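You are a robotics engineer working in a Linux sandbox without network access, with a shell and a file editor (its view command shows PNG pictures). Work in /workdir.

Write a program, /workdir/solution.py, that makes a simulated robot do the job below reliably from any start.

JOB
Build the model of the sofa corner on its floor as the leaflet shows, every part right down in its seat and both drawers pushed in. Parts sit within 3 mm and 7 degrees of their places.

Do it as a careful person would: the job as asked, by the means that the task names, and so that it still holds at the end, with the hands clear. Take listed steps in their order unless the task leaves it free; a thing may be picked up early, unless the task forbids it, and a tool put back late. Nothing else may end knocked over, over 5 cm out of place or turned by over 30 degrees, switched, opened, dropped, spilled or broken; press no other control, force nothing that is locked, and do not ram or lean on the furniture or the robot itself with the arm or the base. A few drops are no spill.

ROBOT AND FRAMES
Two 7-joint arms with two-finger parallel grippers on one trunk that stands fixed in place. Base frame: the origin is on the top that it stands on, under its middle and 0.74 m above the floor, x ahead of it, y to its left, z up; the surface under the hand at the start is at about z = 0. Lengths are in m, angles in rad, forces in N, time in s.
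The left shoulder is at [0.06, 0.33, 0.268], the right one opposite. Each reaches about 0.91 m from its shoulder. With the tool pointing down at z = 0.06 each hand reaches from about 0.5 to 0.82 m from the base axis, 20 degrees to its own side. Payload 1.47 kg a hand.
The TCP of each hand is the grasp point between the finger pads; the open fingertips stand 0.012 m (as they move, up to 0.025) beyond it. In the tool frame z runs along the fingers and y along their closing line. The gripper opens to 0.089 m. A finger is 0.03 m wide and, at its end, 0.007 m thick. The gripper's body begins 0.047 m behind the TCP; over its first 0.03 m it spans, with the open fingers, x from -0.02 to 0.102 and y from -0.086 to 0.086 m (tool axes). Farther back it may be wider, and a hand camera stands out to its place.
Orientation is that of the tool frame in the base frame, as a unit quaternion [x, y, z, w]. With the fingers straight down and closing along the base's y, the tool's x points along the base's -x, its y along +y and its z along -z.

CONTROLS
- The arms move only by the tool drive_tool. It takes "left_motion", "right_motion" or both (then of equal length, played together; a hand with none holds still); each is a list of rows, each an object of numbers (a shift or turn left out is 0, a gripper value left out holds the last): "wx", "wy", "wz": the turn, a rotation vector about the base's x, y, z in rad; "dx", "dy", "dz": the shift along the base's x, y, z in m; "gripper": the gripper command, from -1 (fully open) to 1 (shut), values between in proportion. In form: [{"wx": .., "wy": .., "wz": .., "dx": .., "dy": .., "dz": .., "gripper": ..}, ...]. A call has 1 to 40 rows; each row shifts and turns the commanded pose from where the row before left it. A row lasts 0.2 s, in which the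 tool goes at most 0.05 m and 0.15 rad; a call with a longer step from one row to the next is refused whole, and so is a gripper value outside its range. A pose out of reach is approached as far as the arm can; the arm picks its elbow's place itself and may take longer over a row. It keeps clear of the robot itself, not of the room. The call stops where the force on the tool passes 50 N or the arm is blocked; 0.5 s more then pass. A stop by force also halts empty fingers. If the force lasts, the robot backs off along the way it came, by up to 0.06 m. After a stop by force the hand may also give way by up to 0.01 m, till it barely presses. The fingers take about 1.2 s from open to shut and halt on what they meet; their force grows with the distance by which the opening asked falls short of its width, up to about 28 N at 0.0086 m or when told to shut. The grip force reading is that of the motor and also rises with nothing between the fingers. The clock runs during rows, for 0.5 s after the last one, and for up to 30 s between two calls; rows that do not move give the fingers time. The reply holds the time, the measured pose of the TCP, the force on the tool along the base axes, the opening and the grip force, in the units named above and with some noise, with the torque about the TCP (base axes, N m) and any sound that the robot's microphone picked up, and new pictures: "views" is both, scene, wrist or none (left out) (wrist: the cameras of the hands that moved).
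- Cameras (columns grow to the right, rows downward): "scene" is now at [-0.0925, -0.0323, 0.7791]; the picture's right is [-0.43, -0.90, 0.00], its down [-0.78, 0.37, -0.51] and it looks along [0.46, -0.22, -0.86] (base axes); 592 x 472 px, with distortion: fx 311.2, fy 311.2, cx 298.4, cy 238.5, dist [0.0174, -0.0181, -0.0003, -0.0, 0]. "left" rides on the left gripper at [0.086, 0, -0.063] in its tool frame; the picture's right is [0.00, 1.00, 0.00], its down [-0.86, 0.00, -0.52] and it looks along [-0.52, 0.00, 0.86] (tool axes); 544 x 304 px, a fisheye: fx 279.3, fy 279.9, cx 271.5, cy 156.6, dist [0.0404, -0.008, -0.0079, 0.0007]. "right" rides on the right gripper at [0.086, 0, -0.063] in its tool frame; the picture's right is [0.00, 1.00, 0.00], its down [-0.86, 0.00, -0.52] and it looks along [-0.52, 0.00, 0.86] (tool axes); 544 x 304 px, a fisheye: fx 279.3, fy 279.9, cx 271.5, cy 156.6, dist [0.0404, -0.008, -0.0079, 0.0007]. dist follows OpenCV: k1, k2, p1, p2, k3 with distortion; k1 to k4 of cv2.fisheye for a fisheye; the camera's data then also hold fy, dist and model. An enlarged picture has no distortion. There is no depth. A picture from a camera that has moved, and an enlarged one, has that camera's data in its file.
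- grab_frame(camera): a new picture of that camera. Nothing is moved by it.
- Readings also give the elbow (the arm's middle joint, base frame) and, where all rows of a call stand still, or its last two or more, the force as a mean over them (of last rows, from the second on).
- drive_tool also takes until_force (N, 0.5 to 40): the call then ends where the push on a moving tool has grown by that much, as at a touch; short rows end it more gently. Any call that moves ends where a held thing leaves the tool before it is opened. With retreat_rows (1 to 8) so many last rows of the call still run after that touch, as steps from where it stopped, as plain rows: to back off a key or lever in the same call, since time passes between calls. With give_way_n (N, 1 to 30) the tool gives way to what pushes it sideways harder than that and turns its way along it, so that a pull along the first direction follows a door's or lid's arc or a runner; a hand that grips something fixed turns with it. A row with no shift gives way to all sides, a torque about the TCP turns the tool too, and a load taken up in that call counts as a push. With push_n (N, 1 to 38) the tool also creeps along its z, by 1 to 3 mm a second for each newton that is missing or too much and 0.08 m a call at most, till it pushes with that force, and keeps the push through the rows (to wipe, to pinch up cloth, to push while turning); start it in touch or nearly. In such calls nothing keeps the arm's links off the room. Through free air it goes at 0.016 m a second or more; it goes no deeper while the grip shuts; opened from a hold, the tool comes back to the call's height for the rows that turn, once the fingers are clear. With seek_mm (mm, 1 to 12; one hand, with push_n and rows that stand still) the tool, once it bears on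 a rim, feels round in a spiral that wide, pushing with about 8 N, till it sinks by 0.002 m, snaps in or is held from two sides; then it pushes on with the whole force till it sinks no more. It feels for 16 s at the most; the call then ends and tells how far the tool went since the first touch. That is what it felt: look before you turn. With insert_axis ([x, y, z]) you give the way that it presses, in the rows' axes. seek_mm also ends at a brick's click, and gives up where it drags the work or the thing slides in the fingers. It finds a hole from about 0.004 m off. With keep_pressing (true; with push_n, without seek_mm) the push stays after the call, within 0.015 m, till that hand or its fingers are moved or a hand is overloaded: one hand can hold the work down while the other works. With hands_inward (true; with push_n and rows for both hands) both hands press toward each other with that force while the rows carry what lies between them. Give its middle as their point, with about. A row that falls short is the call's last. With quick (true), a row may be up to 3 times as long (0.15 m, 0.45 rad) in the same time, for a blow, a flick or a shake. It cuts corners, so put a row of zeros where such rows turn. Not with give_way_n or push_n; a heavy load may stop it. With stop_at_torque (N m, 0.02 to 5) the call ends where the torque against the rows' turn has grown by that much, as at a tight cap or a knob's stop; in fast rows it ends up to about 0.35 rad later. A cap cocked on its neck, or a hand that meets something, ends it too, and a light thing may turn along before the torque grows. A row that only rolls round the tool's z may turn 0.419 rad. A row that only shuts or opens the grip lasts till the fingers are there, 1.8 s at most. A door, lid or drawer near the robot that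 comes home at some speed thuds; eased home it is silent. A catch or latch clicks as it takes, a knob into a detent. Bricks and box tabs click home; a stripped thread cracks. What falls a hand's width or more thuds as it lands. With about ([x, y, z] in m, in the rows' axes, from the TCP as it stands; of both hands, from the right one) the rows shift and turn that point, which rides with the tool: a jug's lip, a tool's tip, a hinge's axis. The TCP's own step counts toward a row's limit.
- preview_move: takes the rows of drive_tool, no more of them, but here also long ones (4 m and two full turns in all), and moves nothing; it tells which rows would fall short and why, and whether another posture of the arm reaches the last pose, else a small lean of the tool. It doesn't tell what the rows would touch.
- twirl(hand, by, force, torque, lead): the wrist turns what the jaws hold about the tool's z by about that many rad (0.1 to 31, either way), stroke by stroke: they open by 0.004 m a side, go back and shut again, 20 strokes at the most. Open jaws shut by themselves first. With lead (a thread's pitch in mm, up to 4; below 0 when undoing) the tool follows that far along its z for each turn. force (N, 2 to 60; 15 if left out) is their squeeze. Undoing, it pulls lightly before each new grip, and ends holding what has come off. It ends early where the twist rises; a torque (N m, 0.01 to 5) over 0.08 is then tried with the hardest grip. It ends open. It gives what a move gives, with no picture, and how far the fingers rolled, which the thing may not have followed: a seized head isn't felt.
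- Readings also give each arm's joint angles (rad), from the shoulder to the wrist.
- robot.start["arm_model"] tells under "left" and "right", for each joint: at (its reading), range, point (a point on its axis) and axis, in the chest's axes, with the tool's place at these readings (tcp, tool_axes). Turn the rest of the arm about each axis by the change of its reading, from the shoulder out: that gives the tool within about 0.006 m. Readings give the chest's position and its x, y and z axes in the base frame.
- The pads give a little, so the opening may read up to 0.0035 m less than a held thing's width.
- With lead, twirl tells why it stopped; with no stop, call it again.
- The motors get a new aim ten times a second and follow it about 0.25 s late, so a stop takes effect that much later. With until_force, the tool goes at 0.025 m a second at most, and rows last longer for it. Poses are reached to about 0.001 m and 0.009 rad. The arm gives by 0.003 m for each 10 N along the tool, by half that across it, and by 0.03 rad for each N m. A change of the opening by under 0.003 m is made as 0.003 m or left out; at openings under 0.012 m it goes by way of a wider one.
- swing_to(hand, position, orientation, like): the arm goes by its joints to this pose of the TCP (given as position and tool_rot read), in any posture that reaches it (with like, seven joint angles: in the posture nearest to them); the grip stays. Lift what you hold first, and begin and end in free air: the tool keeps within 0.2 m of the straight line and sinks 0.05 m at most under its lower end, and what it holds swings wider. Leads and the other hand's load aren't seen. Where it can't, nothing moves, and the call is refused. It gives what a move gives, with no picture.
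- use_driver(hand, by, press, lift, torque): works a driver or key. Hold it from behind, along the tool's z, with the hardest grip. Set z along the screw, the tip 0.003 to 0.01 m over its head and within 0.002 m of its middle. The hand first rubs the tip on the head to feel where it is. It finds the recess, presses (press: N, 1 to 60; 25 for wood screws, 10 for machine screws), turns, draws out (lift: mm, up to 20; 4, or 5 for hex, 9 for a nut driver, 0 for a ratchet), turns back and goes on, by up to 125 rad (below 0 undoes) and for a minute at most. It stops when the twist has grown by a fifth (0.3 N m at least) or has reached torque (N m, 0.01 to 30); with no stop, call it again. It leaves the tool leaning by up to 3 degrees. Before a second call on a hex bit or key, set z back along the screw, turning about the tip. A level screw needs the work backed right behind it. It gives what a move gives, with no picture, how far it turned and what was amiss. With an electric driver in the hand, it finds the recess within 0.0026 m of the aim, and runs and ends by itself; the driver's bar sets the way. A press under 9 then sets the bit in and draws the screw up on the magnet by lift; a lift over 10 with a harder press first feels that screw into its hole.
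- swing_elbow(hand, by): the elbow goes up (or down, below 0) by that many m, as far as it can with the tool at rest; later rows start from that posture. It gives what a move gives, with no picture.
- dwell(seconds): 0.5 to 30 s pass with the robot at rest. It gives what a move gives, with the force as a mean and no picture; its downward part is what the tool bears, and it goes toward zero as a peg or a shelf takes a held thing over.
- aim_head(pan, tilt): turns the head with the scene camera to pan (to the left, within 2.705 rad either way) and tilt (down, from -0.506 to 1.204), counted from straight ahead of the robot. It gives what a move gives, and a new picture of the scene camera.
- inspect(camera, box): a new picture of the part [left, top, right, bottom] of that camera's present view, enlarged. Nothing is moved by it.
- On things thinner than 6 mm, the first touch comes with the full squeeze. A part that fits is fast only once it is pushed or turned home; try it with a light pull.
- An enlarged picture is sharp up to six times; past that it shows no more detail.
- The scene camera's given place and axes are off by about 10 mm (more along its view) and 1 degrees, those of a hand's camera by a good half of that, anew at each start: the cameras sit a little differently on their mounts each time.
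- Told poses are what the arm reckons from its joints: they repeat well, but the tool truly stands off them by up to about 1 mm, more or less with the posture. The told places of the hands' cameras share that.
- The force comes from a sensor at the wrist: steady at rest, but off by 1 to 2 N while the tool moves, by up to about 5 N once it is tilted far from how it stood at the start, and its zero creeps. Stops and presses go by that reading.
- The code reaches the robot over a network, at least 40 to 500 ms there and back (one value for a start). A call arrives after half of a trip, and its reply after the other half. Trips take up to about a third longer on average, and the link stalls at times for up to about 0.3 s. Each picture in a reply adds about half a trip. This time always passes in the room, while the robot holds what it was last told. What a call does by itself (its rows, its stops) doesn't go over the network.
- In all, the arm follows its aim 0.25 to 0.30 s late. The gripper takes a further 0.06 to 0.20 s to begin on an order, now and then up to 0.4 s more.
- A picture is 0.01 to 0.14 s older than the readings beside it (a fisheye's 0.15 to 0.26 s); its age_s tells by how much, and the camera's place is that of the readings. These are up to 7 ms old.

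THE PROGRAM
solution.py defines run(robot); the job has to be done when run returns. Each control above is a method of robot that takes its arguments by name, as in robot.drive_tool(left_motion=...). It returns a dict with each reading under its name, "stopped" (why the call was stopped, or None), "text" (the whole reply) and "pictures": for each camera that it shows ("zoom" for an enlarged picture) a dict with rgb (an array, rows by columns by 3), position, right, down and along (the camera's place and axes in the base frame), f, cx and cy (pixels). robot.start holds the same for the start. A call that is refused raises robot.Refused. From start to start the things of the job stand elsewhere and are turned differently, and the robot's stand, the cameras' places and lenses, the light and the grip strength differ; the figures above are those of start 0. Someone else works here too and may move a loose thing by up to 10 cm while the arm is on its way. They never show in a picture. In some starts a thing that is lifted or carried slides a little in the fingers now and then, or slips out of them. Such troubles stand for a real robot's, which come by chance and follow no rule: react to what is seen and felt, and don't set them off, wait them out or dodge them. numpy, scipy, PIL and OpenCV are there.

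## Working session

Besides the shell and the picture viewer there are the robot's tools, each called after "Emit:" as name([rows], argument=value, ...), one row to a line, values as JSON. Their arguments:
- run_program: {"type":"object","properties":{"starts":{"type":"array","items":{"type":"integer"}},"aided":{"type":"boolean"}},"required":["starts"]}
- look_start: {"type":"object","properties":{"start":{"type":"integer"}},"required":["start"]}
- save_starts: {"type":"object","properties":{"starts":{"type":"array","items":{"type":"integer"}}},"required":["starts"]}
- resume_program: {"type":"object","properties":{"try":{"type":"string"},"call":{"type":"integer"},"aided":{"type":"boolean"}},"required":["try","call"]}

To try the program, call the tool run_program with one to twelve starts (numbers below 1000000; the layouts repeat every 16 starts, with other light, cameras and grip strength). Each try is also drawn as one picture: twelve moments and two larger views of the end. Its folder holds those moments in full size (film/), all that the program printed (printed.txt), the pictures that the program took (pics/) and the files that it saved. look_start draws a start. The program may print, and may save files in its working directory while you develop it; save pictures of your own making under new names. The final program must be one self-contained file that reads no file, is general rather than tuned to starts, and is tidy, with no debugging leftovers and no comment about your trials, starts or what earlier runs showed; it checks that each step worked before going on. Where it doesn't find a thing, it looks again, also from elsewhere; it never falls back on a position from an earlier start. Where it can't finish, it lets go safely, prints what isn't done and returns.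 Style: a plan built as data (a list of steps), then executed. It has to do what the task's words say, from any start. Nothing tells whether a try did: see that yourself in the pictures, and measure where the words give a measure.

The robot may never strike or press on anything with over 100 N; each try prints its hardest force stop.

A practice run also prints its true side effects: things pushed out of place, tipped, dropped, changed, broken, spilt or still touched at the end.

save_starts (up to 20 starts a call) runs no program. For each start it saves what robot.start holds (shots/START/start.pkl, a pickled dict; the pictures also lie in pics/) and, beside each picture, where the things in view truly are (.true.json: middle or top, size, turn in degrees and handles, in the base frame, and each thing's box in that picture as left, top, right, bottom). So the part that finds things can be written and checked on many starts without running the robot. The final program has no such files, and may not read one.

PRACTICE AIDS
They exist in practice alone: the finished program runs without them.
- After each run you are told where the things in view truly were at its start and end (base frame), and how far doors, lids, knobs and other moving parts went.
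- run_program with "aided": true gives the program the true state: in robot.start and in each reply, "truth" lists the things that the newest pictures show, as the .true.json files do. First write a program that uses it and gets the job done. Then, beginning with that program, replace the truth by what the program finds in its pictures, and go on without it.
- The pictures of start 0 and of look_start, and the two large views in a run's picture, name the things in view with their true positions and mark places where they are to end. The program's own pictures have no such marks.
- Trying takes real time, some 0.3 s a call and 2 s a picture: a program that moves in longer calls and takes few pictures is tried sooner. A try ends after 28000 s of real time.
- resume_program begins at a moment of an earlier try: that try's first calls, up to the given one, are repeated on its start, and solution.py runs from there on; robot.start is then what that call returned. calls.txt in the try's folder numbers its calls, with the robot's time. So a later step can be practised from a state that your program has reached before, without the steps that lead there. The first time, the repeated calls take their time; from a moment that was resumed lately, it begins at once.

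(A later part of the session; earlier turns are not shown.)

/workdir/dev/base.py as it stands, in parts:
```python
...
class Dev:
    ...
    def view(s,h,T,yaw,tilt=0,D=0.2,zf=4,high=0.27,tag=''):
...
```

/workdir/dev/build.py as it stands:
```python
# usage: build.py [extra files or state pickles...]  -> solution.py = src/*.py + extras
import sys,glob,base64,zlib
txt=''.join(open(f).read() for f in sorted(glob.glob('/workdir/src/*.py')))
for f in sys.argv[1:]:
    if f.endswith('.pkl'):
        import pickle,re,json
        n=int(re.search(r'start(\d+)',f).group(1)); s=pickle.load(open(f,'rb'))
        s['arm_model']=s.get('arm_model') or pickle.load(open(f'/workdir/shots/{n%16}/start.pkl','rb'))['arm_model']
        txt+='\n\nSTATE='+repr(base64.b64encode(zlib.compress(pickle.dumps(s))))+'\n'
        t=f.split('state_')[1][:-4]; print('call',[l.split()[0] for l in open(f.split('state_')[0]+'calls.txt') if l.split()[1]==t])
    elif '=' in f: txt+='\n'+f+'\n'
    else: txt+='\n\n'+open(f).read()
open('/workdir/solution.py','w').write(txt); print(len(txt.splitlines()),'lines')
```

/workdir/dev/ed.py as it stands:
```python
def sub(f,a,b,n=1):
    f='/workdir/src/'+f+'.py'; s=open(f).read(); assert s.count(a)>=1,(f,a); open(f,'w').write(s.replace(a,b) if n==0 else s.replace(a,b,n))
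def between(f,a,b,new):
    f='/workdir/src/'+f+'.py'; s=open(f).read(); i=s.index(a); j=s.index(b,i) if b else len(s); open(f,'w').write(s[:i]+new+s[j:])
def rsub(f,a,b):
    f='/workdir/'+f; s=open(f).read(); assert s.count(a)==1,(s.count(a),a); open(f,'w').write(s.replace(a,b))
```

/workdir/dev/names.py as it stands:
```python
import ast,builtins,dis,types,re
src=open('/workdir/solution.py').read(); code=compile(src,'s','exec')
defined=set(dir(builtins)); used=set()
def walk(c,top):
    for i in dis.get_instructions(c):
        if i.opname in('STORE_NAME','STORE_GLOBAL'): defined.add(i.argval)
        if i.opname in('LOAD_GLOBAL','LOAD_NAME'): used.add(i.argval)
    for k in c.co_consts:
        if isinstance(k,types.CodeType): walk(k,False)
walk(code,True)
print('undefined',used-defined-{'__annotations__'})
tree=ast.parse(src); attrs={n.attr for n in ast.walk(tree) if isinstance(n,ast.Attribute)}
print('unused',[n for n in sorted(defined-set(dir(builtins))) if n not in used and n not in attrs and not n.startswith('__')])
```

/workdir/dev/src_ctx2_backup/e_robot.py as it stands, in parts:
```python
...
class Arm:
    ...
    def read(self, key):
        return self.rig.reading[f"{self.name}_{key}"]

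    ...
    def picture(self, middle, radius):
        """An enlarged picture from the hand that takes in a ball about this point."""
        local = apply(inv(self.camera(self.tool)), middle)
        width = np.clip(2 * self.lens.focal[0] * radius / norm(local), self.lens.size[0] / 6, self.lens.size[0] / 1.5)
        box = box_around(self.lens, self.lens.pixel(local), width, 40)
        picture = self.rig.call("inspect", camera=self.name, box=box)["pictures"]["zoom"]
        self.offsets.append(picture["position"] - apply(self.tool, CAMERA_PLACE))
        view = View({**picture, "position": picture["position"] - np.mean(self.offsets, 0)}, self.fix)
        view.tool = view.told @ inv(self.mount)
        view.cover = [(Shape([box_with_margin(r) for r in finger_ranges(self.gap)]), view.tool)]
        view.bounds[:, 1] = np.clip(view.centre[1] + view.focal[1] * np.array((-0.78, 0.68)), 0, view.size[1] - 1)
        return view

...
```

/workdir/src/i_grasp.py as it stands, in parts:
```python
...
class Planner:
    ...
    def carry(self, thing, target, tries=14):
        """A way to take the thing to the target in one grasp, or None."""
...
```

```bash
cd /workdir; python - <<'EOF'
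exec(open('/workdir/dev/ed.py').read())
sub('e_robot','''        view.bounds[:, 1] = np.clip(view.centre[1] + view.focal[1] * np.array((-0.78, 0.68)), 0, view.size[1] - 1)
''','''        view.bounds[1, 1] = np.clip(view.centre[1] + 0.68 * view.focal[1], 0, view.size[1] - 1)     # the hand's body lies beyond
''')
EOF
grep -A4 -m1 "== rear left leg" runs/045_start43/log.txt | cut -c1-200; n=$(grep -m1 "== rear left leg" runs/045_start43/log.txt | awk '{print $NF}'); sed -n "$((n-3)),$((n+8))p" runs/045_start43/calls.txt | cut -c1-260; echo; grep -B8 -A10 "could not be gripped" runs/045_start45/log.txt | cut -c1-150; echo; grep -B14 -A14 "drawer may have" runs/045_start46/log.txt | cut -c1-150
```

```text
== rear left leg t 180.60 491
seat L leg from [ 135. -173.   20.] w13 t-0/-0 m9/9 h[0, 0, 18] so22 to [ 357.08 -154.16   20.  ] [0. 0. 1.]
TROUBLE the left hand can't reach the leg that way
== rear left leg t 221.90 524
seat L leg from [ 135. -173.   20.] w13 t-0/-0 m9/9 h[0, 0, 18] so22 to [ 357.08 -154.16   20.  ] [0. 0. 1.]
488 848.1 s preview_move
489 850.9 s drive_tool
490 851.1 s inspect
491 856.2 s preview_move
492 858.9 s drive_tool
493 861.4 s swing_to
494 861.7 s preview_move
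495 865.8 s drive_tool
496 866.0 s inspect
497 866.2 s inspect
498 866.5 s inspect
499 866.8 s preview_move

floor [-0.03 -0.32  0.26 -0.35  0.06  0.86] [0.18 0.17 0.4 ] 0.88 0.33
insert False short -0.52 off [ 0.66  0.05 -0.52  0.73 -2.14 -4.55] [-0.9 -1.1  2.8]
floor [ 0.28 -0.82  0.36 -0.36  0.25  1.43] [0.16 0.16 0.39] 0.87 0.37
after [-0.12  1.42  0.08  6.5  10.37  0.  ] 0.78 0.75
== lampshade t 742.30 996
seat R lampshade from [ 530. -481.   14.] w36 t-0/-0 m9/9 h[0, 12, 5] so24 to [361.7   -0.08 120.  ] [0. 0. 1.]
look lampshade [ 0.54 -0.96  0.  ] 0.00 0.95 1.00
grip 0.00 35.50 [ 1.66  0.06  0.04 -0.02  0.17 -0.14] 0.27 0.21 0.14
TROUBLE the lampshade could not be gripped
== lampshade t 761.10 1010
neighbour window 0.95 0.67
found lampshade [ 568.38 -537.65   13.5 ] [0. 0. 1.] 0.00 ([0.8, 0.76, 0.81], 0.93)
== lampshade t 782.60 1049
seat R lampshade from [ 568. -538.   14.] w36 t-0/-0 m9/9 h[0, 0, 5] so24 to [361.7   -0.08 120.  ] [0. 0. 1.]
look lampshade [-0.21  0.28  0.  ] 0.00 0.92 1.00
grip 34.80 35.50 [ 0.83  0.07 -0.24  1.88 -0.72  0.92] 0.27 0.94 0.73
held lampshade [ 0.07 -0.03 -0.    0.16  1.04 -0.07] 0.91
floor [ 0.13 -0.84  0.21 -0.27  0.25  0.01] [0.26 0.18 0.4 ] 0.92 0.48
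carrier [0.77 0.66 0.   0.07 0.09 0.  ] [0.31 0.47 0.39] 0.71 0.60

tilt [  0.17  -0.04   0.    -0.76 -18.51   1.04] 10.01 0.96
top [ 0.13  0.36 -0.    0.    0.    1.85] 0.98 0.36
top [ 0.11  1.99 -0.   -0.    0.01  2.38] 0.84 0.45
nose False [ 5.72 -0.35  1.22 -0.73  1.21 -2.19] [ 0.9 -0.5 -1.7] 1.62
borne False [-15.58   0.01   0.02  -0.71  -0.79  -4.19] [ 1.1 -0.5 -1.8]
pushed False 7.00 [-5.78  0.11  0.42 -0.8   1.2   5.81] [ 0.4 -0.2 -1. ]
floor [ 0.24 -0.05 -0.15  0.25  0.11 -0.34] [0.24 0.2  0.39] 0.80 0.18
after [-0.37  0.41 -0.1   0.28 -0.75 -1.29] 0.96 0.34
== right drawer t 1570.50 1680
set down R drawer from [ 393. -678.   10.] w43 t-0/-0 m9/9 h[0, -5, 6] so14 to [430.  60.   0.] [0. 0. 1.]
look drawer [-0.16  0.29  0.  ] 0.16 0.94 1.00
grip 42.80 42.80 [ 0.06 -0.06 -0.41  1.33  0.21 -8.02] 0.22 0.92 0.76
held drawer [ 0.1   0.08  3.24 -3.01 91.56  7.08] 0.31 [5.43 0.5 ] 0.57 [ 3.24 91.56] 0.97
set down [ 0.1  -0.06  0.47  4.74 -0.75 -0.44]
TROUBLE the drawer may have toppled
== right drawer t 1608.20 1697
found drawer [430.51  59.79   9.85] [0. 0. 1.] -0.37 ([0.58, 0.54, 0.55], 0.95)
== right drawer t 1645.10 1719
seat R drawer from [431.  60.  10.] w12 t-0/-0 m9/9 h[0, -34, 5] so48 to [ 357.53 -396.04   66.6 ] [0. 0. 1.]
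look drawer [-0.07 -0.03 -0.  ] 0.10 0.96 1.00
grip 12.00 12.00 [ 0.2   0.01 -0.27  0.21  2.61  4.43] 0.22 0.94 0.95
held drawer [-0.21 -0.06  1.91  0.14 -1.38 -0.71] 0.61 [ 1.91 -1.38] 0.88
touch -1.81
tilt [ 0.19 -0.02  0.    0.11 -4.09 -3.33] 9.34 0.97
top [ 0.31  0.15  0.    0.    0.   -3.17] 0.99 0.27
top [ 0.1   0.72 -0.    0.    0.01  5.39] 0.98 0.31
nose False [ 6.17 -0.55  0.27  2.45 -1.81 -3.59] [ 0.5 -0.1 -1.7] 0.57
borne False [-15.93   0.21   0.47   0.45  -1.8   -5.59] [ 0.8 -0.5 -0.9]
pushed False 6.00 [-5.13 -0.09  0.77  0.44 -1.8   2.41] [ 0.3 -0.3 -0.9]
```

```bash
cd /workdir; grep -h "slipped out" runs/*/printed.txt | sed 's/.*: the //; s/ slipped.*//' | sort | uniq -c; grep -h -B1 "TROUBLE.*slipped" runs/0[34]*/log.txt | grep "^slip" | sed 's/stopped in//; s/the held thing.*measured[^[]*//' | cut -c1-100 | tail -40; grep -l "window" runs/*/log.txt | xargs grep -c "^seat . window\|^carry.*window" | grep -v ":0" | wc -l; cat dev/x10.py
```

```text
      7 armrest
      3 back
      3 base
     12 drawer
      3 lamp stand
      2 lampshade
     12 leg
     14 pad
      8 sideboard
      2 table top
      4 trestle
      2 vase
slip 42.10 None [ 384.79 -597.31   79.24]
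slip 43.30 None [ 315.43 -215.2    87.04]
slip 42.50 None [ 480.88 -162.28  126.98]
slip 0.00  row 3 (left hand): [ 309.68 -158.57   82.86]
slip 42.90 None [527.55 241.08  98.71]
slip 41.70 None [ 401.59 -507.64  160.91]
slip 42.10 None [ 287.02 -417.75   69.44]
slip 42.90 None [341.82 204.84  60.51]
slip 42.90 None [400.2  345.66  86.74]
slip 46.90 None [374.63 141.14 170.54]
slip 65.30 None [ 359.79 -452.42  102.68]
slip 70.30 None [456.18 -36.62 118.78]
slip 41.90 None [ 352.39 -363.78  125.27]
slip 20.40  row 19 (right hand): [ 338.23 -437.83  136.15]
slip 18.00  row 12 (left hand): [428.27 272.19 120.11]
slip 0.00  row 4 (left hand): [477.75 115.96 130.53]
slip 0.00  row 19 (left hand): [427.11  -7.72 165.39]
slip 25.50  row 32 (right hand): [ 247.13 -251.91  129.08]
slip 0.00  row 17 (right hand): [402.16  -7.48 215.76]
slip 0.00  row 5 (left hand): [539.86 286.23 113.21]
slip 0.00  row 8 (right hand): [198.45 -27.82  86.94]
slip 32.90  row 6 (right hand): [ 194.29 -444.5   117.13]
slip 0.00  row 8 (right hand): [ 391.35 -270.06  106.1 ]
slip 14.40  row 7 (left hand): [409.51 387.48 119.97]
slip 0.00  row 5 (right hand): [ 281.28 -439.81   81.11]
slip 19.70  row 35 (right hand): [549.23  88.76 203.92]
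slip 0.00  row 5 (right hand): [ 368.91 -371.29   89.93]
slip 0.00  row 7 (right hand): [ 363.17 -615.7    76.37]
slip 13.70  row 8 (right hand): [ 411.35 -250.05  119.62]
slip 0.00  row 5 (right hand): [ 571.45 -601.7   120.12]
slip 0.00  row 15 (right hand): [ 360.65 -412.29  152.49]
slip 0.00  row 7 (right hand): [ 287.51 -610.59  102.05]
slip 0.00  row 26 (right hand): [ 580.35 -570.29  102.07]
slip 18.00  row 5 (right hand): [ 395.49 -316.99  105.72]
slip 4.80  row 5 (right hand): [ 166.53 -559.27  106.19]
slip 0.00  row 15 (right hand): [ 263.95 -343.34  101.84]
slip 0.00  row 6 (right hand): [109.53  73.92 119.58]
slip 0.00  row 5 (right hand): [337.78 273.13 113.06]
slip 0.00  row 5 (right hand): [ 148.41 -384.39  139.71]
slip 3.60  row 5 (left hand): [380.7  191.73 119.47]
21
# deliberate drops
DROPS=dict(p=0.4,window=0.0,rng=None,done=set())
_bring=Worker.bring
def bring(self,carry):
    b=BUILDER[0]; arm=carry.arm; step=CURRENT[0]
    if DROPS['rng'] is None: DROPS['rng']=np.random.default_rng(int(b.rig.robot.start['pictures']['scene']['rgb'].sum()))
    rng=DROPS['rng']; p=DROPS.get(carry.thing.kind.name,DROPS['p'])
    if step in DROPS['done'] or rng.random()>p:
        DROPS['done'].add(step); return _bring(self,carry)
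    DROPS['done'].add(step)
    load=(carry.thing,inv(carry.hold)); goal=shifted(carry.landing,carry.standoff)@carry.hold
    path=next((p for p,_ in self.mover.routes(arm,arm.aim,arm.q,goal,carry.width,load)[:6] if arm.can_follow(p[1:])),None)
    if path is None: return _bring(self,carry)
    if rng.random()<0.4:
        k=int(rng.integers(10,30)); arm.drive(path[:7],path[6:k],rest=0); how=f'across {k}'
    else:
        arm.drive(raised(arm.aim,rng.uniform(0.06,0.11)),rest=0); how='lift'
    obst=self.mover.obstacles(arm,[carry.thing])
    for _ in range(8):
        a=rng.uniform(0,6.28); ang=rng.uniform(0.1,0.7)
        T=frame(arm.aim[:3,3],Rotation.from_rotvec(ang*np.array([np.cos(a),np.sin(a),0])).as_matrix()@arm.aim[:3,:3])
        if clearance(carried(T,hand_blocks(OPEN)),obst)>0.012 and clearance(carried(T@load[1],carry.thing.kind.bulk),obst)>0.004 and self.mover.line(arm,arm.aim,arm.q,T) is not None and arm.can_follow([T]):
            arm.drive(T,rest=0); how+=f' tilt {ang/DEG:.0f}'; break
    arm.set_gap(min(carry.width+0.03,OPEN)); arm.play([{}]*3)
    say('DROP',carry.thing.kind.name,how); print('DROP',step,how)
    check_hold(carry)
Worker.bring=bring
CURRENT=[None]
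_attempt=Builder.attempt
class Skipped: pass
def attempt(self,step):
    CURRENT[0]=step.name
    needs={BASE:[LEG],TOP:[TRESTLE]}.get(step.kind,[])+[step.carrier]
    if any(s.kind in needs and isinstance(self.done.get(s.name),Skipped) for s in PLAN): self.done[step.name]=Skipped(); return
    try: _attempt(self,step)
    except Unfinished as e:
        print('GAVE UP',step.name,e); say('GAVEUP',step.name,e); self.room.sought.clear(); self.done[step.name]=Skipped()
        try: self.worker.free_hand()
        except Trouble: pass
Builder.attempt=attempt
```

```bash
cd /workdir; python dev/build.py dev/x7.py && python dev/names.py; df -h . | tail -1
```

```text
2737 lines
undefined {'STATE'}
unused ['run']
/dev/vda        252G   19G   63G  23% /
```

Emit:
run_program(starts=[68,66,62,60,64,69,55,56,57,58])

```text
start 68: the program ran to its end; ended at 1158 s after 739 calls; force stops 0; side effects: none; picture: runs/046_start68/film.png
truly, at the start (base frame, m): model sofa leg middle [0.425, 0.297, 0.02], turned 161.0 degrees; model sofa leg middle [0.332, 0.465, 0.02], turned -76.0 degrees; model sofa leg middle [0.435, 0.361, 0.02], turned -34.0 degrees; model sofa leg middle [0.161, 0.322, 0.02], turned -122.0 degrees; model sofa base middle [0.318, 0.351, 0.012], turned -103.0 degrees; model seat pad middle [0.206, 0.516, 0.007], turned 77.0 degrees; model armrest middle [0.29, 0.507, 0.016], turned 122.0 degrees; model seat pad middle [0.133, 0.204, 0.007], turned -151.0 degrees; model armrest middle [0.473, 0.117, 0.016], turned 160.0 degrees; model sofa back middle [0.508, 0.452, 0.025], turned 88.0 degrees; model table trestle middle [0.153, -0.095, 0.025], turned -75.0 degrees; model table trestle middle [0.208, -0.25, 0.025], turned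 -94.0 degrees; model table top middle [0.069, -0.144, 0.005], turned 99.0 degrees; model lamp stand middle [0.234, -0.205, 0.056], turned -166.0 degrees; model lampshade middle [0.361, -0.447, 0.014], turned -4.0 degrees; model sideboard middle [0.477, -0.032, 0.039], turned 89.0 degrees
truly, at the end (base frame, m): model sofa leg middle [0.324, 0.145, 0.039], turned 132.0 degrees; model sofa leg middle [0.323, 0.014, 0.039], turned -150.0 degrees; model sofa leg middle [0.357, 0.146, 0.039], turned -66.0 degrees; model sofa leg middle [0.358, 0.014, 0.039], turned 178.0 degrees; model sofa base middle [0.341, 0.079, 0.064], turned -90.0 degrees; model seat pad middle [0.334, 0.112, 0.075], turned 90.0 degrees; model armrest middle [0.333, 0.155, 0.084], turned 90.0 degrees; model seat pad middle [0.333, 0.047, 0.075], turned 90.0 degrees; model armrest middle [0.333, 0.004, 0.084], turned 90.0 degrees; model sofa back middle [0.363, 0.079, 0.093], turned -90.0 degrees; model table trestle middle [0.246, 0.112, 0.045], turned -90.0 degrees; model table trestle middle [0.246, 0.048, 0.045], turned -90.0 degrees; model table top middle [0.246, 0.079, 0.067], turned 90.0 degrees; model lamp stand middle [0.362, 0.2, 0.076], turned -121.0 degrees; model lampshade middle [0.363, 0.201, 0.134], turned 72.0 degrees; model sideboard middle [0.366, -0.072, 0.059], turned -90.0 degrees
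right 6 [0.21 0.19 0.27 0.25 0.24 0.17]
left 4 [0.24 0.16 0.42 0.17]
sofa base: the base has been moved.
right seat pad: the right hand can't reach the pad that way.
right seat pad: the right hand can't reach the pad that way.
left trestle: the trestle is not clearly seen in its seat.
1122 s
The model is built.

start 66: the program ran to its end; ended at 1340 s after 753 calls; force stops 0; side effects: none; picture: runs/046_start66/film.png
truly, at the start (base frame, m): model sofa leg middle [0.078, 0.147, 0.02], turned 157.0 degrees; model sofa leg middle [0.338, 0.259, 0.02], turned 160.0 degrees; model sofa leg middle [0.388, 0.183, 0.02], turned 52.0 degrees; model sofa leg middle [0.326, 0.184, 0.02], turned -147.0 degrees; model sofa base middle [0.3, 0.032, 0.012], turned -88.0 degrees; model seat pad middle [0.382, -0.023, 0.007], turned -175.0 degrees; model armrest middle [0.153, -0.075, 0.016], turned -153.0 degrees; model seat pad middle [0.549, 0.0, 0.007], turned 9.0 degrees; model armrest middle [0.397, 0.045, 0.016], turned -106.0 degrees; model sofa back middle [0.552, 0.144, 0.025], turned -161.0 degrees; model table trestle middle [0.116, -0.428, 0.025], turned -94.0 degrees; model table trestle middle [0.215, -0.559, 0.025], turned -123.0 degrees; model table top middle [0.11, -0.51, 0.005], turned -135.0 degrees; model lamp stand middle [0.59, -0.668, 0.056], turned 77.0 degrees; model lampshade middle [0.163, -0.623, 0.014], turned -169.0 degrees; model sideboard middle [0.344, -0.514, 0.039], turned -28.0 degrees
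truly, at the end (base frame, m): model sofa leg middle [0.358, -0.285, 0.039], turned 36.0 degrees; model sofa leg middle [0.324, -0.154, 0.039], turned 130.0 degrees; model sofa leg middle [0.358, -0.153, 0.039], turned 21.0 degrees; model sofa leg middle [0.324, -0.286, 0.039], turned 168.0 degrees; model sofa base middle [0.34, -0.219, 0.064], turned -90.0 degrees; model seat pad middle [0.333, -0.187, 0.075], turned -90.0 degrees; model armrest middle [0.332, -0.144, 0.084], turned -90.0 degrees; model seat pad middle [0.332, -0.253, 0.075], turned -90.0 degrees; model armrest middle [0.333, -0.294, 0.084], turned -90.0 degrees; model sofa back middle [0.362, -0.219, 0.093], turned -90.0 degrees; model table trestle middle [0.246, -0.252, 0.045], turned 90.0 degrees; model table trestle middle [0.247, -0.188, 0.045], turned -90.0 degrees; model table top middle [0.246, -0.219, 0.067], turned 90.0 degrees; model lamp stand middle [0.362, -0.1, 0.076], turned 152.0 degrees; model lampshade middle [0.363, -0.1, 0.134], turned -65.0 degrees; model sideboard middle [0.367, -0.372, 0.059], turned -90.0 degrees
left 5 [0.34 0.5  0.28 0.33 0.27]
right 5 [0.39 0.82 0.43 0.24 0.3 ]
left trestle: the trestle is not clearly seen in its seat.
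1092 s
The model is built.

start 62: the program ran to its end; ended at 983 s after 639 calls; force stops 0; side effects: none; picture: runs/046_start62/film.png
truly, at the start (base frame, m): model sofa leg middle [0.478, -0.164, 0.02], turned -134.0 degrees; model sofa leg middle [0.24, 0.171, 0.02], turned -30.0 degrees; model sofa leg middle [0.016, -0.125, 0.02], turned -117.0 degrees; model sofa leg middle [0.117, 0.175, 0.02], turned -114.0 degrees; model sofa base middle [0.319, 0.091, 0.012], turned 95.0 degrees; model seat pad middle [0.164, 0.239, 0.007], turned -59.0 degrees; model armrest middle [0.386, 0.189, 0.016], turned 178.0 degrees; model seat pad middle [0.108, 0.075, 0.007], turned 175.0 degrees; model armrest middle [0.481, -0.099, 0.016], turned -157.0 degrees; model sofa back middle [0.464, 0.111, 0.025], turned 5.0 degrees; model table trestle middle [0.151, -0.412, 0.025], turned -103.0 degrees; model table trestle middle [0.311, -0.543, 0.025], turned -91.0 degrees; model table top middle [0.121, -0.626, 0.005], turned -47.0 degrees; model lamp stand middle [0.38, -0.482, 0.056], turned -46.0 degrees; model lampshade middle [0.289, -0.783, 0.014], turned -41.0 degrees; model sideboard middle [0.335, -0.593, 0.039], turned -6.0 degrees
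truly, at the end (base frame, m): model sofa leg middle [0.324, -0.286, 0.039], turned -164.0 degrees; model sofa leg middle [0.324, -0.153, 0.039], turned -75.0 degrees; model sofa leg middle [0.358, -0.286, 0.039], turned -174.0 degrees; model sofa base middle [0.341, -0.219, 0.064], turned -90.0 degrees; model seat pad middle [0.333, -0.252, 0.075], turned 90.0 degrees; model armrest middle [0.333, -0.295, 0.084], turned 90.0 degrees; model seat pad middle [0.333, -0.186, 0.075], turned 90.0 degrees; model armrest middle [0.332, -0.144, 0.084], turned -90.0 degrees; model sofa back middle [0.362, -0.219, 0.093], turned -90.0 degrees; model table trestle middle [0.246, -0.252, 0.045], turned 89.0 degrees; model table trestle middle [0.247, -0.187, 0.045], turned -90.0 degrees; model table top middle [0.247, -0.219, 0.067], turned 90.0 degrees; model lamp stand middle [0.362, -0.1, 0.076], turned 44.0 degrees; model lampshade middle [0.362, -0.1, 0.134], turned 32.0 degrees; model sideboard middle [0.367, -0.372, 0.059], turned -90.0 degrees; model drawer middle [0.358, -0.348, 0.076], turned -90.0 degrees
left 5 [0.18 0.2  0.3  0.33 0.24]
right 4 [0.24 0.37 0.21 0.24]
right drawer: the drawer has been moved.
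991 s
The model is built.

start 60: the program ran to its end; ended at 1322 s after 850 calls; force stops 0; side effects: none; picture: runs/046_start60/film.png
truly, at the start (base frame, m): model sofa leg middle [0.091, 0.124, 0.02], turned -144.0 degrees; model sofa leg middle [0.249, 0.25, 0.02], turned 66.0 degrees; model sofa leg middle [0.205, 0.425, 0.02], turned 124.0 degrees; model sofa leg middle [0.423, 0.26, 0.02], turned -93.0 degrees; model sofa base middle [0.3, 0.295, 0.012], turned -90.0 degrees; model seat pad middle [0.492, 0.049, 0.007], turned 80.0 degrees; model armrest middle [0.47, 0.519, 0.016], turned 81.0 degrees; model seat pad middle [0.435, 0.411, 0.007], turned 84.0 degrees; model armrest middle [0.37, 0.291, 0.016], turned 144.0 degrees; model sofa back middle [0.564, 0.327, 0.025], turned -87.0 degrees; model table trestle middle [0.339, -0.204, 0.025], turned -87.0 degrees; model table trestle middle [0.227, -0.272, 0.025], turned -67.0 degrees; model table top middle [0.554, -0.483, 0.005], turned 85.0 degrees; model lamp stand middle [0.157, -0.271, 0.056], turned 123.0 degrees; model lampshade middle [0.387, -0.545, 0.014], turned 26.0 degrees; model sideboard middle [0.126, -0.119, 0.039], turned -135.0 degrees
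truly, at the end (base frame, m): model sofa leg middle [0.358, -0.036, 0.039], turned 111.0 degrees; model sofa leg middle [0.324, -0.036, 0.039], turned 22.0 degrees; model sofa leg middle [0.357, 0.096, 0.039], turned 49.0 degrees; model sofa leg middle [0.323, 0.096, 0.039], turned -107.0 degrees; model sofa base middle [0.341, 0.029, 0.064], turned -90.0 degrees; model seat pad middle [0.333, 0.062, 0.075], turned 90.0 degrees; model armrest middle [0.333, -0.045, 0.084], turned 90.0 degrees; model seat pad middle [0.333, -0.004, 0.075], turned 90.0 degrees; model armrest middle [0.333, 0.105, 0.084], turned 90.0 degrees; model sofa back middle [0.361, 0.03, 0.093], turned -90.0 degrees; model table trestle middle [0.246, 0.062, 0.045], turned -90.0 degrees; model table trestle middle [0.246, -0.002, 0.045], turned -90.0 degrees; model table top middle [0.246, 0.03, 0.067], turned 90.0 degrees; model lamp stand middle [0.362, 0.151, 0.076], turned -102.0 degrees; model lampshade middle [0.363, 0.151, 0.134], turned 116.0 degrees; model sideboard middle [0.366, -0.122, 0.059], turned -90.0 degrees
left 5 [0.4  0.12 0.33 0.47 0.2 ]
right 5 [0.22 0.14 0.07 0.2  0.2 ]
left drawer: the drawer is not clearly seen in its seat.
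1170 s
The model is built.

start 64: the program ran to its end; ended at 1542 s after 838 calls; force stops 0; side effects: none; picture: runs/046_start64/film.png
truly, at the start (base frame, m): model sofa leg middle [0.103, -0.178, 0.02], turned -41.0 degrees; model sofa leg middle [0.363, -0.011, 0.02], turned -155.0 degrees; model sofa leg middle [0.365, 0.296, 0.02], turned -65.0 degrees; model sofa leg middle [0.581, 0.06, 0.02], turned -95.0 degrees; model sofa base middle [0.294, 0.036, 0.012], turned -88.0 degrees; model seat pad middle [0.435, 0.094, 0.007], turned -94.0 degrees; model armrest middle [0.161, 0.176, 0.016], turned -69.0 degrees; model seat pad middle [0.44, 0.01, 0.007], turned -35.0 degrees; model armrest middle [0.265, 0.18, 0.016], turned -81.0 degrees; model sofa back middle [0.452, -0.23, 0.025], turned -90.0 degrees; model table trestle middle [0.134, -0.47, 0.025], turned -86.0 degrees; model table trestle middle [0.209, -0.496, 0.025], turned -58.0 degrees; model table top middle [0.13, -0.715, 0.005], turned -74.0 degrees; model lamp stand middle [0.374, -0.65, 0.056], turned 41.0 degrees; model lampshade middle [0.143, -0.549, 0.014], turned 105.0 degrees; model sideboard middle [0.328, -0.55, 0.039], turned 128.0 degrees
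truly, at the end (base frame, m): model sofa leg middle [0.358, -0.154, 0.039], turned -29.0 degrees; model sofa leg middle [0.358, -0.286, 0.039], turned 176.0 degrees; model sofa leg middle [0.324, -0.154, 0.039], turned -95.0 degrees; model sofa leg middle [0.324, -0.286, 0.039], turned -139.0 degrees; model sofa base middle [0.341, -0.219, 0.064], turned -90.0 degrees; model seat pad middle [0.333, -0.187, 0.075], turned -90.0 degrees; model armrest middle [0.333, -0.144, 0.084], turned -90.0 degrees; model seat pad middle [0.333, -0.252, 0.075], turned -90.0 degrees; model armrest middle [0.333, -0.294, 0.084], turned -90.0 degrees; model sofa back middle [0.362, -0.219, 0.093], turned -90.0 degrees; model table trestle middle [0.246, -0.252, 0.045], turned 90.0 degrees; model table trestle middle [0.247, -0.188, 0.045], turned 90.0 degrees; model table top middle [0.246, -0.22, 0.067], turned 90.0 degrees; model lamp stand middle [0.363, -0.101, 0.076], turned 131.0 degrees; model lampshade middle [0.363, -0.101, 0.134], turned -150.0 degrees; model sideboard middle [0.366, -0.372, 0.059], turned -90.0 degrees
left 5 [0.24 0.21 0.2  0.13 0.14]
right 6 [0.24 0.42 0.28 0.3  0.11 0.21]
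right armrest: the armrest has been moved.
On the way with the table top: the right arm was stopped: stopped in row 31 (right hand): the held thing left the tool; the commanded pose is now the measured one.
table top: the table top slipped out of the fingers.
lampshade: the lampshade is not clearly seen in its seat.
1179 s
The model is built.

start 69: the program ran to its end; ended at 1251 s after 697 calls; force stops 0; side effects: none; picture: runs/046_start69/film.png
truly, at the start (base frame, m): model sofa leg middle [0.227, 0.218, 0.02], turned -65.0 degrees; model sofa leg middle [0.112, -0.18, 0.02], turned 147.0 degrees; model sofa leg middle [0.046, -0.182, 0.02], turned -52.0 degrees; model sofa leg middle [0.082, 0.027, 0.02], turned 98.0 degrees; model sofa base middle [0.413, 0.233, 0.012], turned 156.0 degrees; model seat pad middle [0.425, -0.188, 0.007], turned 154.0 degrees; model armrest middle [0.122, 0.11, 0.016], turned 60.0 degrees; model seat pad middle [0.248, 0.021, 0.007], turned -133.0 degrees; model armrest middle [0.299, -0.061, 0.016], turned -56.0 degrees; model sofa back middle [0.376, 0.062, 0.025], turned -104.0 degrees; model table trestle middle [0.177, -0.526, 0.025], turned -68.0 degrees; model table trestle middle [0.177, -0.609, 0.025], turned -79.0 degrees; model table top middle [0.032, -0.531, 0.005], turned -64.0 degrees; model lamp stand middle [0.146, -0.687, 0.056], turned 134.0 degrees; model lampshade middle [0.421, -0.486, 0.014], turned -96.0 degrees; model sideboard middle [0.27, -0.552, 0.039], turned -176.0 degrees
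truly, at the end (base frame, m): model sofa leg middle [0.308, -0.336, 0.039], turned -138.0 degrees; model sofa leg middle [0.274, -0.204, 0.039], turned 178.0 degrees; model sofa leg middle [0.308, -0.204, 0.039], turned 7.0 degrees; model sofa leg middle [0.273, -0.336, 0.039], turned -8.0 degrees; model sofa base middle [0.291, -0.27, 0.064], turned -90.0 degrees; model seat pad middle [0.283, -0.237, 0.075], turned 90.0 degrees; model armrest middle [0.283, -0.195, 0.084], turned -90.0 degrees; model seat pad middle [0.283, -0.303, 0.075], turned 90.0 degrees; model armrest middle [0.283, -0.345, 0.084], turned -91.0 degrees; model sofa back middle [0.312, -0.27, 0.093], turned -90.0 degrees; model table trestle middle [0.196, -0.302, 0.045], turned -90.0 degrees; model table trestle middle [0.196, -0.238, 0.045], turned 90.0 degrees; model table top middle [0.197, -0.27, 0.067], turned 90.0 degrees; model lamp stand middle [0.312, -0.151, 0.076], turned -106.0 degrees; model lampshade middle [0.312, -0.151, 0.134], turned -35.0 degrees; model sideboard middle [0.316, -0.423, 0.059], turned -90.0 degrees
left 5 [0.27 0.61 0.42 0.27 0.32]
right 4 [0.33 0.24 0.35 0.4 ]
right trestle: the trestle is not where it was seen.
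1085 s
The model is built.

start 55: the program ran to its end; ended at 1326 s after 760 calls; force stops 0; side effects: none; picture: runs/046_start55/film.png
truly, at the start (base frame, m): model sofa leg middle [0.132, 0.116, 0.02], turned -154.0 degrees; model sofa leg middle [0.066, 0.191, 0.02], turned -37.0 degrees; model sofa leg middle [0.361, 0.408, 0.02], turned 96.0 degrees; model sofa leg middle [0.291, 0.448, 0.02], turned -87.0 degrees; model sofa base middle [0.312, 0.247, 0.012], turned -105.0 degrees; model seat pad middle [0.472, 0.45, 0.007], turned -102.0 degrees; model armrest middle [0.23, 0.389, 0.016], turned 135.0 degrees; model seat pad middle [0.464, 0.115, 0.007], turned 88.0 degrees; model armrest middle [0.361, 0.475, 0.016], turned 30.0 degrees; model sofa back middle [0.541, 0.295, 0.025], turned -142.0 degrees; model table trestle middle [0.128, -0.142, 0.025], turned -92.0 degrees; model table trestle middle [0.185, -0.335, 0.025], turned -69.0 degrees; model table top middle [0.307, -0.302, 0.005], turned -83.0 degrees; model lampshade middle [0.254, -0.481, 0.014], turned -132.0 degrees; model sideboard middle [0.394, -0.325, 0.039], turned -100.0 degrees; model drawer middle [0.349, -0.449, 0.01], turned -81.0 degrees
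truly, at the end (base frame, m): model sofa leg middle [0.323, 0.046, 0.039], turned 160.0 degrees; model sofa leg middle [0.324, -0.086, 0.039], turned 36.0 degrees; model sofa leg middle [0.358, 0.046, 0.039], turned -162.0 degrees; model sofa base middle [0.34, -0.021, 0.064], turned -90.0 degrees; model seat pad middle [0.332, 0.012, 0.075], turned -90.0 degrees; model armrest middle [0.332, 0.055, 0.084], turned 90.0 degrees; model seat pad middle [0.332, -0.053, 0.075], turned 90.0 degrees; model armrest middle [0.332, -0.096, 0.084], turned -90.0 degrees; model sofa back middle [0.362, -0.02, 0.093], turned -90.0 degrees; model table trestle middle [0.246, -0.052, 0.045], turned -90.0 degrees; model table trestle middle [0.246, 0.012, 0.045], turned 90.0 degrees; model table top middle [0.247, -0.019, 0.067], turned -90.0 degrees; model lamp stand middle [0.363, 0.101, 0.076], turned 141.0 degrees; model lampshade middle [0.363, 0.101, 0.134], turned -43.0 degrees; model sideboard middle [0.366, -0.171, 0.059], turned -90.0 degrees; model drawer middle [0.358, -0.195, 0.076], turned -90.0 degrees
left 5 [0.28 0.24 0.31 0.12 0.13]
right 6 [0.2  0.24 0.22 0.28 0.19 0.23]
left trestle: the trestle has shifted in the fingers.
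left trestle: the trestle may have toppled.
left trestle: the trestle is not where it was seen.
1151 s
The model is built.

start 56: the program ran to its end; ended at 1575 s after 755 calls; force stops 0; side effects: none; picture: runs/046_start56/film.png
truly, at the start (base frame, m): model sofa leg middle [0.17, 0.207, 0.02], turned 166.0 degrees; model sofa leg middle [0.496, -0.056, 0.02], turned 74.0 degrees; model sofa leg middle [0.165, -0.001, 0.02], turned 58.0 degrees; model sofa leg middle [0.336, -0.034, 0.02], turned 161.0 degrees; model sofa base middle [0.32, 0.089, 0.012], turned 66.0 degrees; model seat pad middle [0.459, 0.136, 0.007], turned 94.0 degrees; model armrest middle [0.159, 0.116, 0.016], turned -22.0 degrees; model seat pad middle [0.477, -0.152, 0.007], turned 1.0 degrees; model armrest middle [0.456, 0.219, 0.016], turned 19.0 degrees; model sofa back middle [0.567, 0.027, 0.025], turned -74.0 degrees; model table trestle middle [0.235, -0.47, 0.025], turned -77.0 degrees; model table trestle middle [0.159, -0.467, 0.025], turned -54.0 degrees; model table top middle [0.38, -0.538, 0.005], turned -90.0 degrees; model lamp stand middle [0.292, -0.567, 0.056], turned -53.0 degrees; model lampshade middle [0.214, -0.618, 0.014], turned 13.0 degrees; model sideboard middle [0.114, -0.592, 0.039], turned -100.0 degrees
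truly, at the end (base frame, m): model sofa leg middle [0.358, -0.153, 0.039], turned 121.0 degrees; model sofa leg middle [0.323, -0.154, 0.039], turned 73.0 degrees; model sofa leg middle [0.358, -0.285, 0.039], turned -15.0 degrees; model sofa leg middle [0.323, -0.286, 0.039], turned 130.0 degrees; model sofa base middle [0.341, -0.219, 0.064], turned -90.0 degrees; model seat pad middle [0.333, -0.251, 0.075], turned 90.0 degrees; model armrest middle [0.333, -0.144, 0.084], turned -90.0 degrees; model seat pad middle [0.332, -0.186, 0.075], turned -90.0 degrees; model armrest middle [0.332, -0.294, 0.084], turned -90.0 degrees; model sofa back middle [0.362, -0.219, 0.093], turned -90.0 degrees; model table trestle middle [0.247, -0.251, 0.045], turned -90.0 degrees; model table trestle middle [0.246, -0.187, 0.045], turned 90.0 degrees; model table top middle [0.246, -0.22, 0.067], turned -90.0 degrees; model lamp stand middle [0.362, -0.1, 0.076], turned 37.0 degrees; model lampshade middle [0.362, -0.099, 0.134], turned 119.0 degrees; model sideboard middle [0.367, -0.372, 0.059], turned -90.0 degrees
left 5 [0.17 0.14 0.28 0.1  0.15]
right 6 [0.52 0.35 0.35 0.3  0.61 0.22]
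On the way with the leg: the right arm was stopped: stopped in row 21 (right hand): the held thing left the tool; the commanded pose is now the measured one.
rear right leg: the leg slipped out of the fingers.
right armrest: the armrest has been moved.
1108 s
The model is built.

start 57: the program ran to its end; ended at 1495 s after 864 calls; force stops 0; side effects: none; picture: runs/046_start57/film.png
truly, at the start (base frame, m): model sofa leg middle [0.036, -0.118, 0.02], turned -170.0 degrees; model sofa leg middle [0.328, 0.267, 0.02], turned 59.0 degrees; model sofa leg middle [0.42, 0.169, 0.02], turned -47.0 degrees; model sofa leg middle [0.562, -0.009, 0.02], turned 165.0 degrees; model sofa base middle [0.308, 0.044, 0.012], turned -94.0 degrees; model seat pad middle [0.391, 0.004, 0.007], turned -101.0 degrees; model armrest middle [0.561, 0.049, 0.016], turned -137.0 degrees; model seat pad middle [0.438, 0.246, 0.007], turned -152.0 degrees; model armrest middle [0.391, 0.09, 0.016], turned 70.0 degrees; model sofa back middle [0.469, 0.037, 0.025], turned -89.0 degrees; model table trestle middle [0.28, -0.456, 0.025], turned -95.0 degrees; model table trestle middle [0.259, -0.531, 0.025], turned -80.0 degrees; model table top middle [0.072, -0.54, 0.005], turned -60.0 degrees; model lamp stand middle [0.245, -0.687, 0.056], turned 173.0 degrees; model lampshade middle [0.213, -0.583, 0.014], turned -74.0 degrees; model sideboard middle [0.39, -0.513, 0.039], turned -90.0 degrees
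truly, at the end (base frame, m): model sofa leg middle [0.324, -0.286, 0.039], turned 44.0 degrees; model sofa leg middle [0.358, -0.286, 0.039], turned -91.0 degrees; model sofa leg middle [0.324, -0.154, 0.039], turned 46.0 degrees; model sofa base middle [0.34, -0.22, 0.064], turned -90.0 degrees; model seat pad middle [0.332, -0.253, 0.075], turned -90.0 degrees; model armrest middle [0.332, -0.295, 0.084], turned -90.0 degrees; model seat pad middle [0.332, -0.187, 0.075], turned 90.0 degrees; model armrest middle [0.333, -0.145, 0.084], turned 90.0 degrees; model sofa back middle [0.361, -0.22, 0.093], turned -90.0 degrees; model table trestle middle [0.247, -0.188, 0.045], turned -90.0 degrees; model table trestle middle [0.247, -0.252, 0.045], turned 90.0 degrees; model table top middle [0.246, -0.22, 0.067], turned 90.0 degrees; model lamp stand middle [0.362, -0.1, 0.076], turned -112.0 degrees; model lampshade middle [0.362, -0.099, 0.134], turned 16.0 degrees; model sideboard middle [0.367, -0.372, 0.059], turned -90.0 degrees; model drawer middle [0.359, -0.347, 0.076], turned -90.0 degrees
left 5 [0.44 0.19 0.24 0.27 0.24]
right 5 [0.35 0.31 0.26 0.16 0.13]
left trestle: the trestle is not clearly seen in its seat.
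lamp stand: the lamp stand is not clearly seen in its seat.
On the way with the sideboard: the right arm was stopped: stopped in row 5 (right hand): the held thing left the tool; the commanded pose is now the measured one.
sideboard: the sideboard slipped out of the fingers.
left drawer: the drawer is not where it was seen.
1214 s
The model is built.

start 58: the program ran to its end; ended at 2456 s after 1216 calls; force stops 0; side effects: none; picture: runs/046_start58/film.png
truly, at the start (base frame, m): model sofa leg middle [0.063, -0.155, 0.02], turned 144.0 degrees; model sofa leg middle [0.151, -0.295, 0.006], turned 125.0 degrees; model sofa leg middle [0.421, 0.041, 0.02], turned 147.0 degrees; model sofa leg middle [0.108, 0.111, 0.02], turned 60.0 degrees; model sofa base middle [0.34, 0.08, 0.012], turned -92.0 degrees; model seat pad middle [0.445, 0.187, 0.007], turned -106.0 degrees; model armrest middle [0.347, 0.23, 0.016], turned 27.0 degrees; model seat pad middle [0.475, -0.251, 0.007], turned -67.0 degrees; model armrest middle [0.171, 0.205, 0.016], turned 137.0 degrees; model sofa back middle [0.479, 0.024, 0.025], turned 80.0 degrees; model table trestle middle [0.115, -0.404, 0.025], turned -94.0 degrees; model table trestle middle [0.194, -0.55, 0.025], turned -78.0 degrees; model table top middle [0.297, -0.508, 0.005], turned -97.0 degrees; model lamp stand middle [0.409, -0.779, 0.056], turned 57.0 degrees; model lampshade middle [0.141, -0.706, 0.014], turned 153.0 degrees; model sideboard middle [0.1, -0.571, 0.039], turned 70.0 degrees
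truly, at the end (base frame, m): model sofa leg middle [0.324, -0.287, 0.039], turned 91.0 degrees; model sofa leg middle [0.323, -0.155, 0.039], turned 132.0 degrees; model sofa base middle [0.341, -0.22, 0.064], turned -90.0 degrees; model seat pad middle [0.333, -0.254, 0.075], turned -90.0 degrees; model armrest middle [0.333, -0.146, 0.084], turned 90.0 degrees; model seat pad middle [0.334, -0.188, 0.075], turned -90.0 degrees; model armrest middle [0.334, -0.295, 0.084], turned 90.0 degrees; model sofa back middle [0.362, -0.221, 0.093], turned -90.0 degrees; model table trestle middle [0.246, -0.252, 0.045], turned 90.0 degrees; model table trestle middle [0.246, -0.188, 0.045], turned 90.0 degrees; model table top middle [0.247, -0.22, 0.067], turned -90.0 degrees; model lamp stand middle [0.363, -0.1, 0.076], turned 128.0 degrees; model lampshade middle [0.363, -0.1, 0.134], turned -87.0 degrees; model sideboard middle [0.366, -0.372, 0.059], turned -90.0 degrees; model drawer middle [0.358, -0.348, 0.076], turned -90.0 degrees; model drawer middle [0.357, -0.397, 0.076], turned -91.0 degrees
left 5 [0.24 0.73 0.26 0.34 0.36]
right 6 [0.06 0.42 0.15 0.18 0.06 0.21]
rear right leg: the leg has been moved.
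front right leg: the leg can't be taken as it was seen.
front right leg: the leg may have toppled.
right armrest: the armrest is not clearly seen in its seat.
right trestle: the trestle is not clearly seen in its seat.
window: the window has shifted in the fingers.
window: the window may have toppled.
window: the window is not where it was seen.
window: the window is not clearly seen in its seat.
1692 s
The model is built.
```

```bash
cd /workdir; ls runs | tail -5; ls runs/046* -d; wc -l src/*.py dev/x7.py
```

```text
046_start62
046_start64
046_start66
046_start68
046_start69
runs/046_start55
runs/046_start56
runs/046_start57
runs/046_start58
runs/046_start60
runs/046_start62
runs/046_start64
runs/046_start66
runs/046_start68
runs/046_start69
   185 src/a_geometry.py
   177 src/b_space.py
   181 src/c_view.py
   156 src/d_parts.py
   208 src/e_robot.py
    96 src/f_sight.py
   247 src/fa_spot.py
   199 src/g_moves.py
   228 src/h_survey.py
   413 src/i_grasp.py
   382 src/j_work.py
   198 src/k_plan.py
    65 dev/x7.py
  2735 total
```

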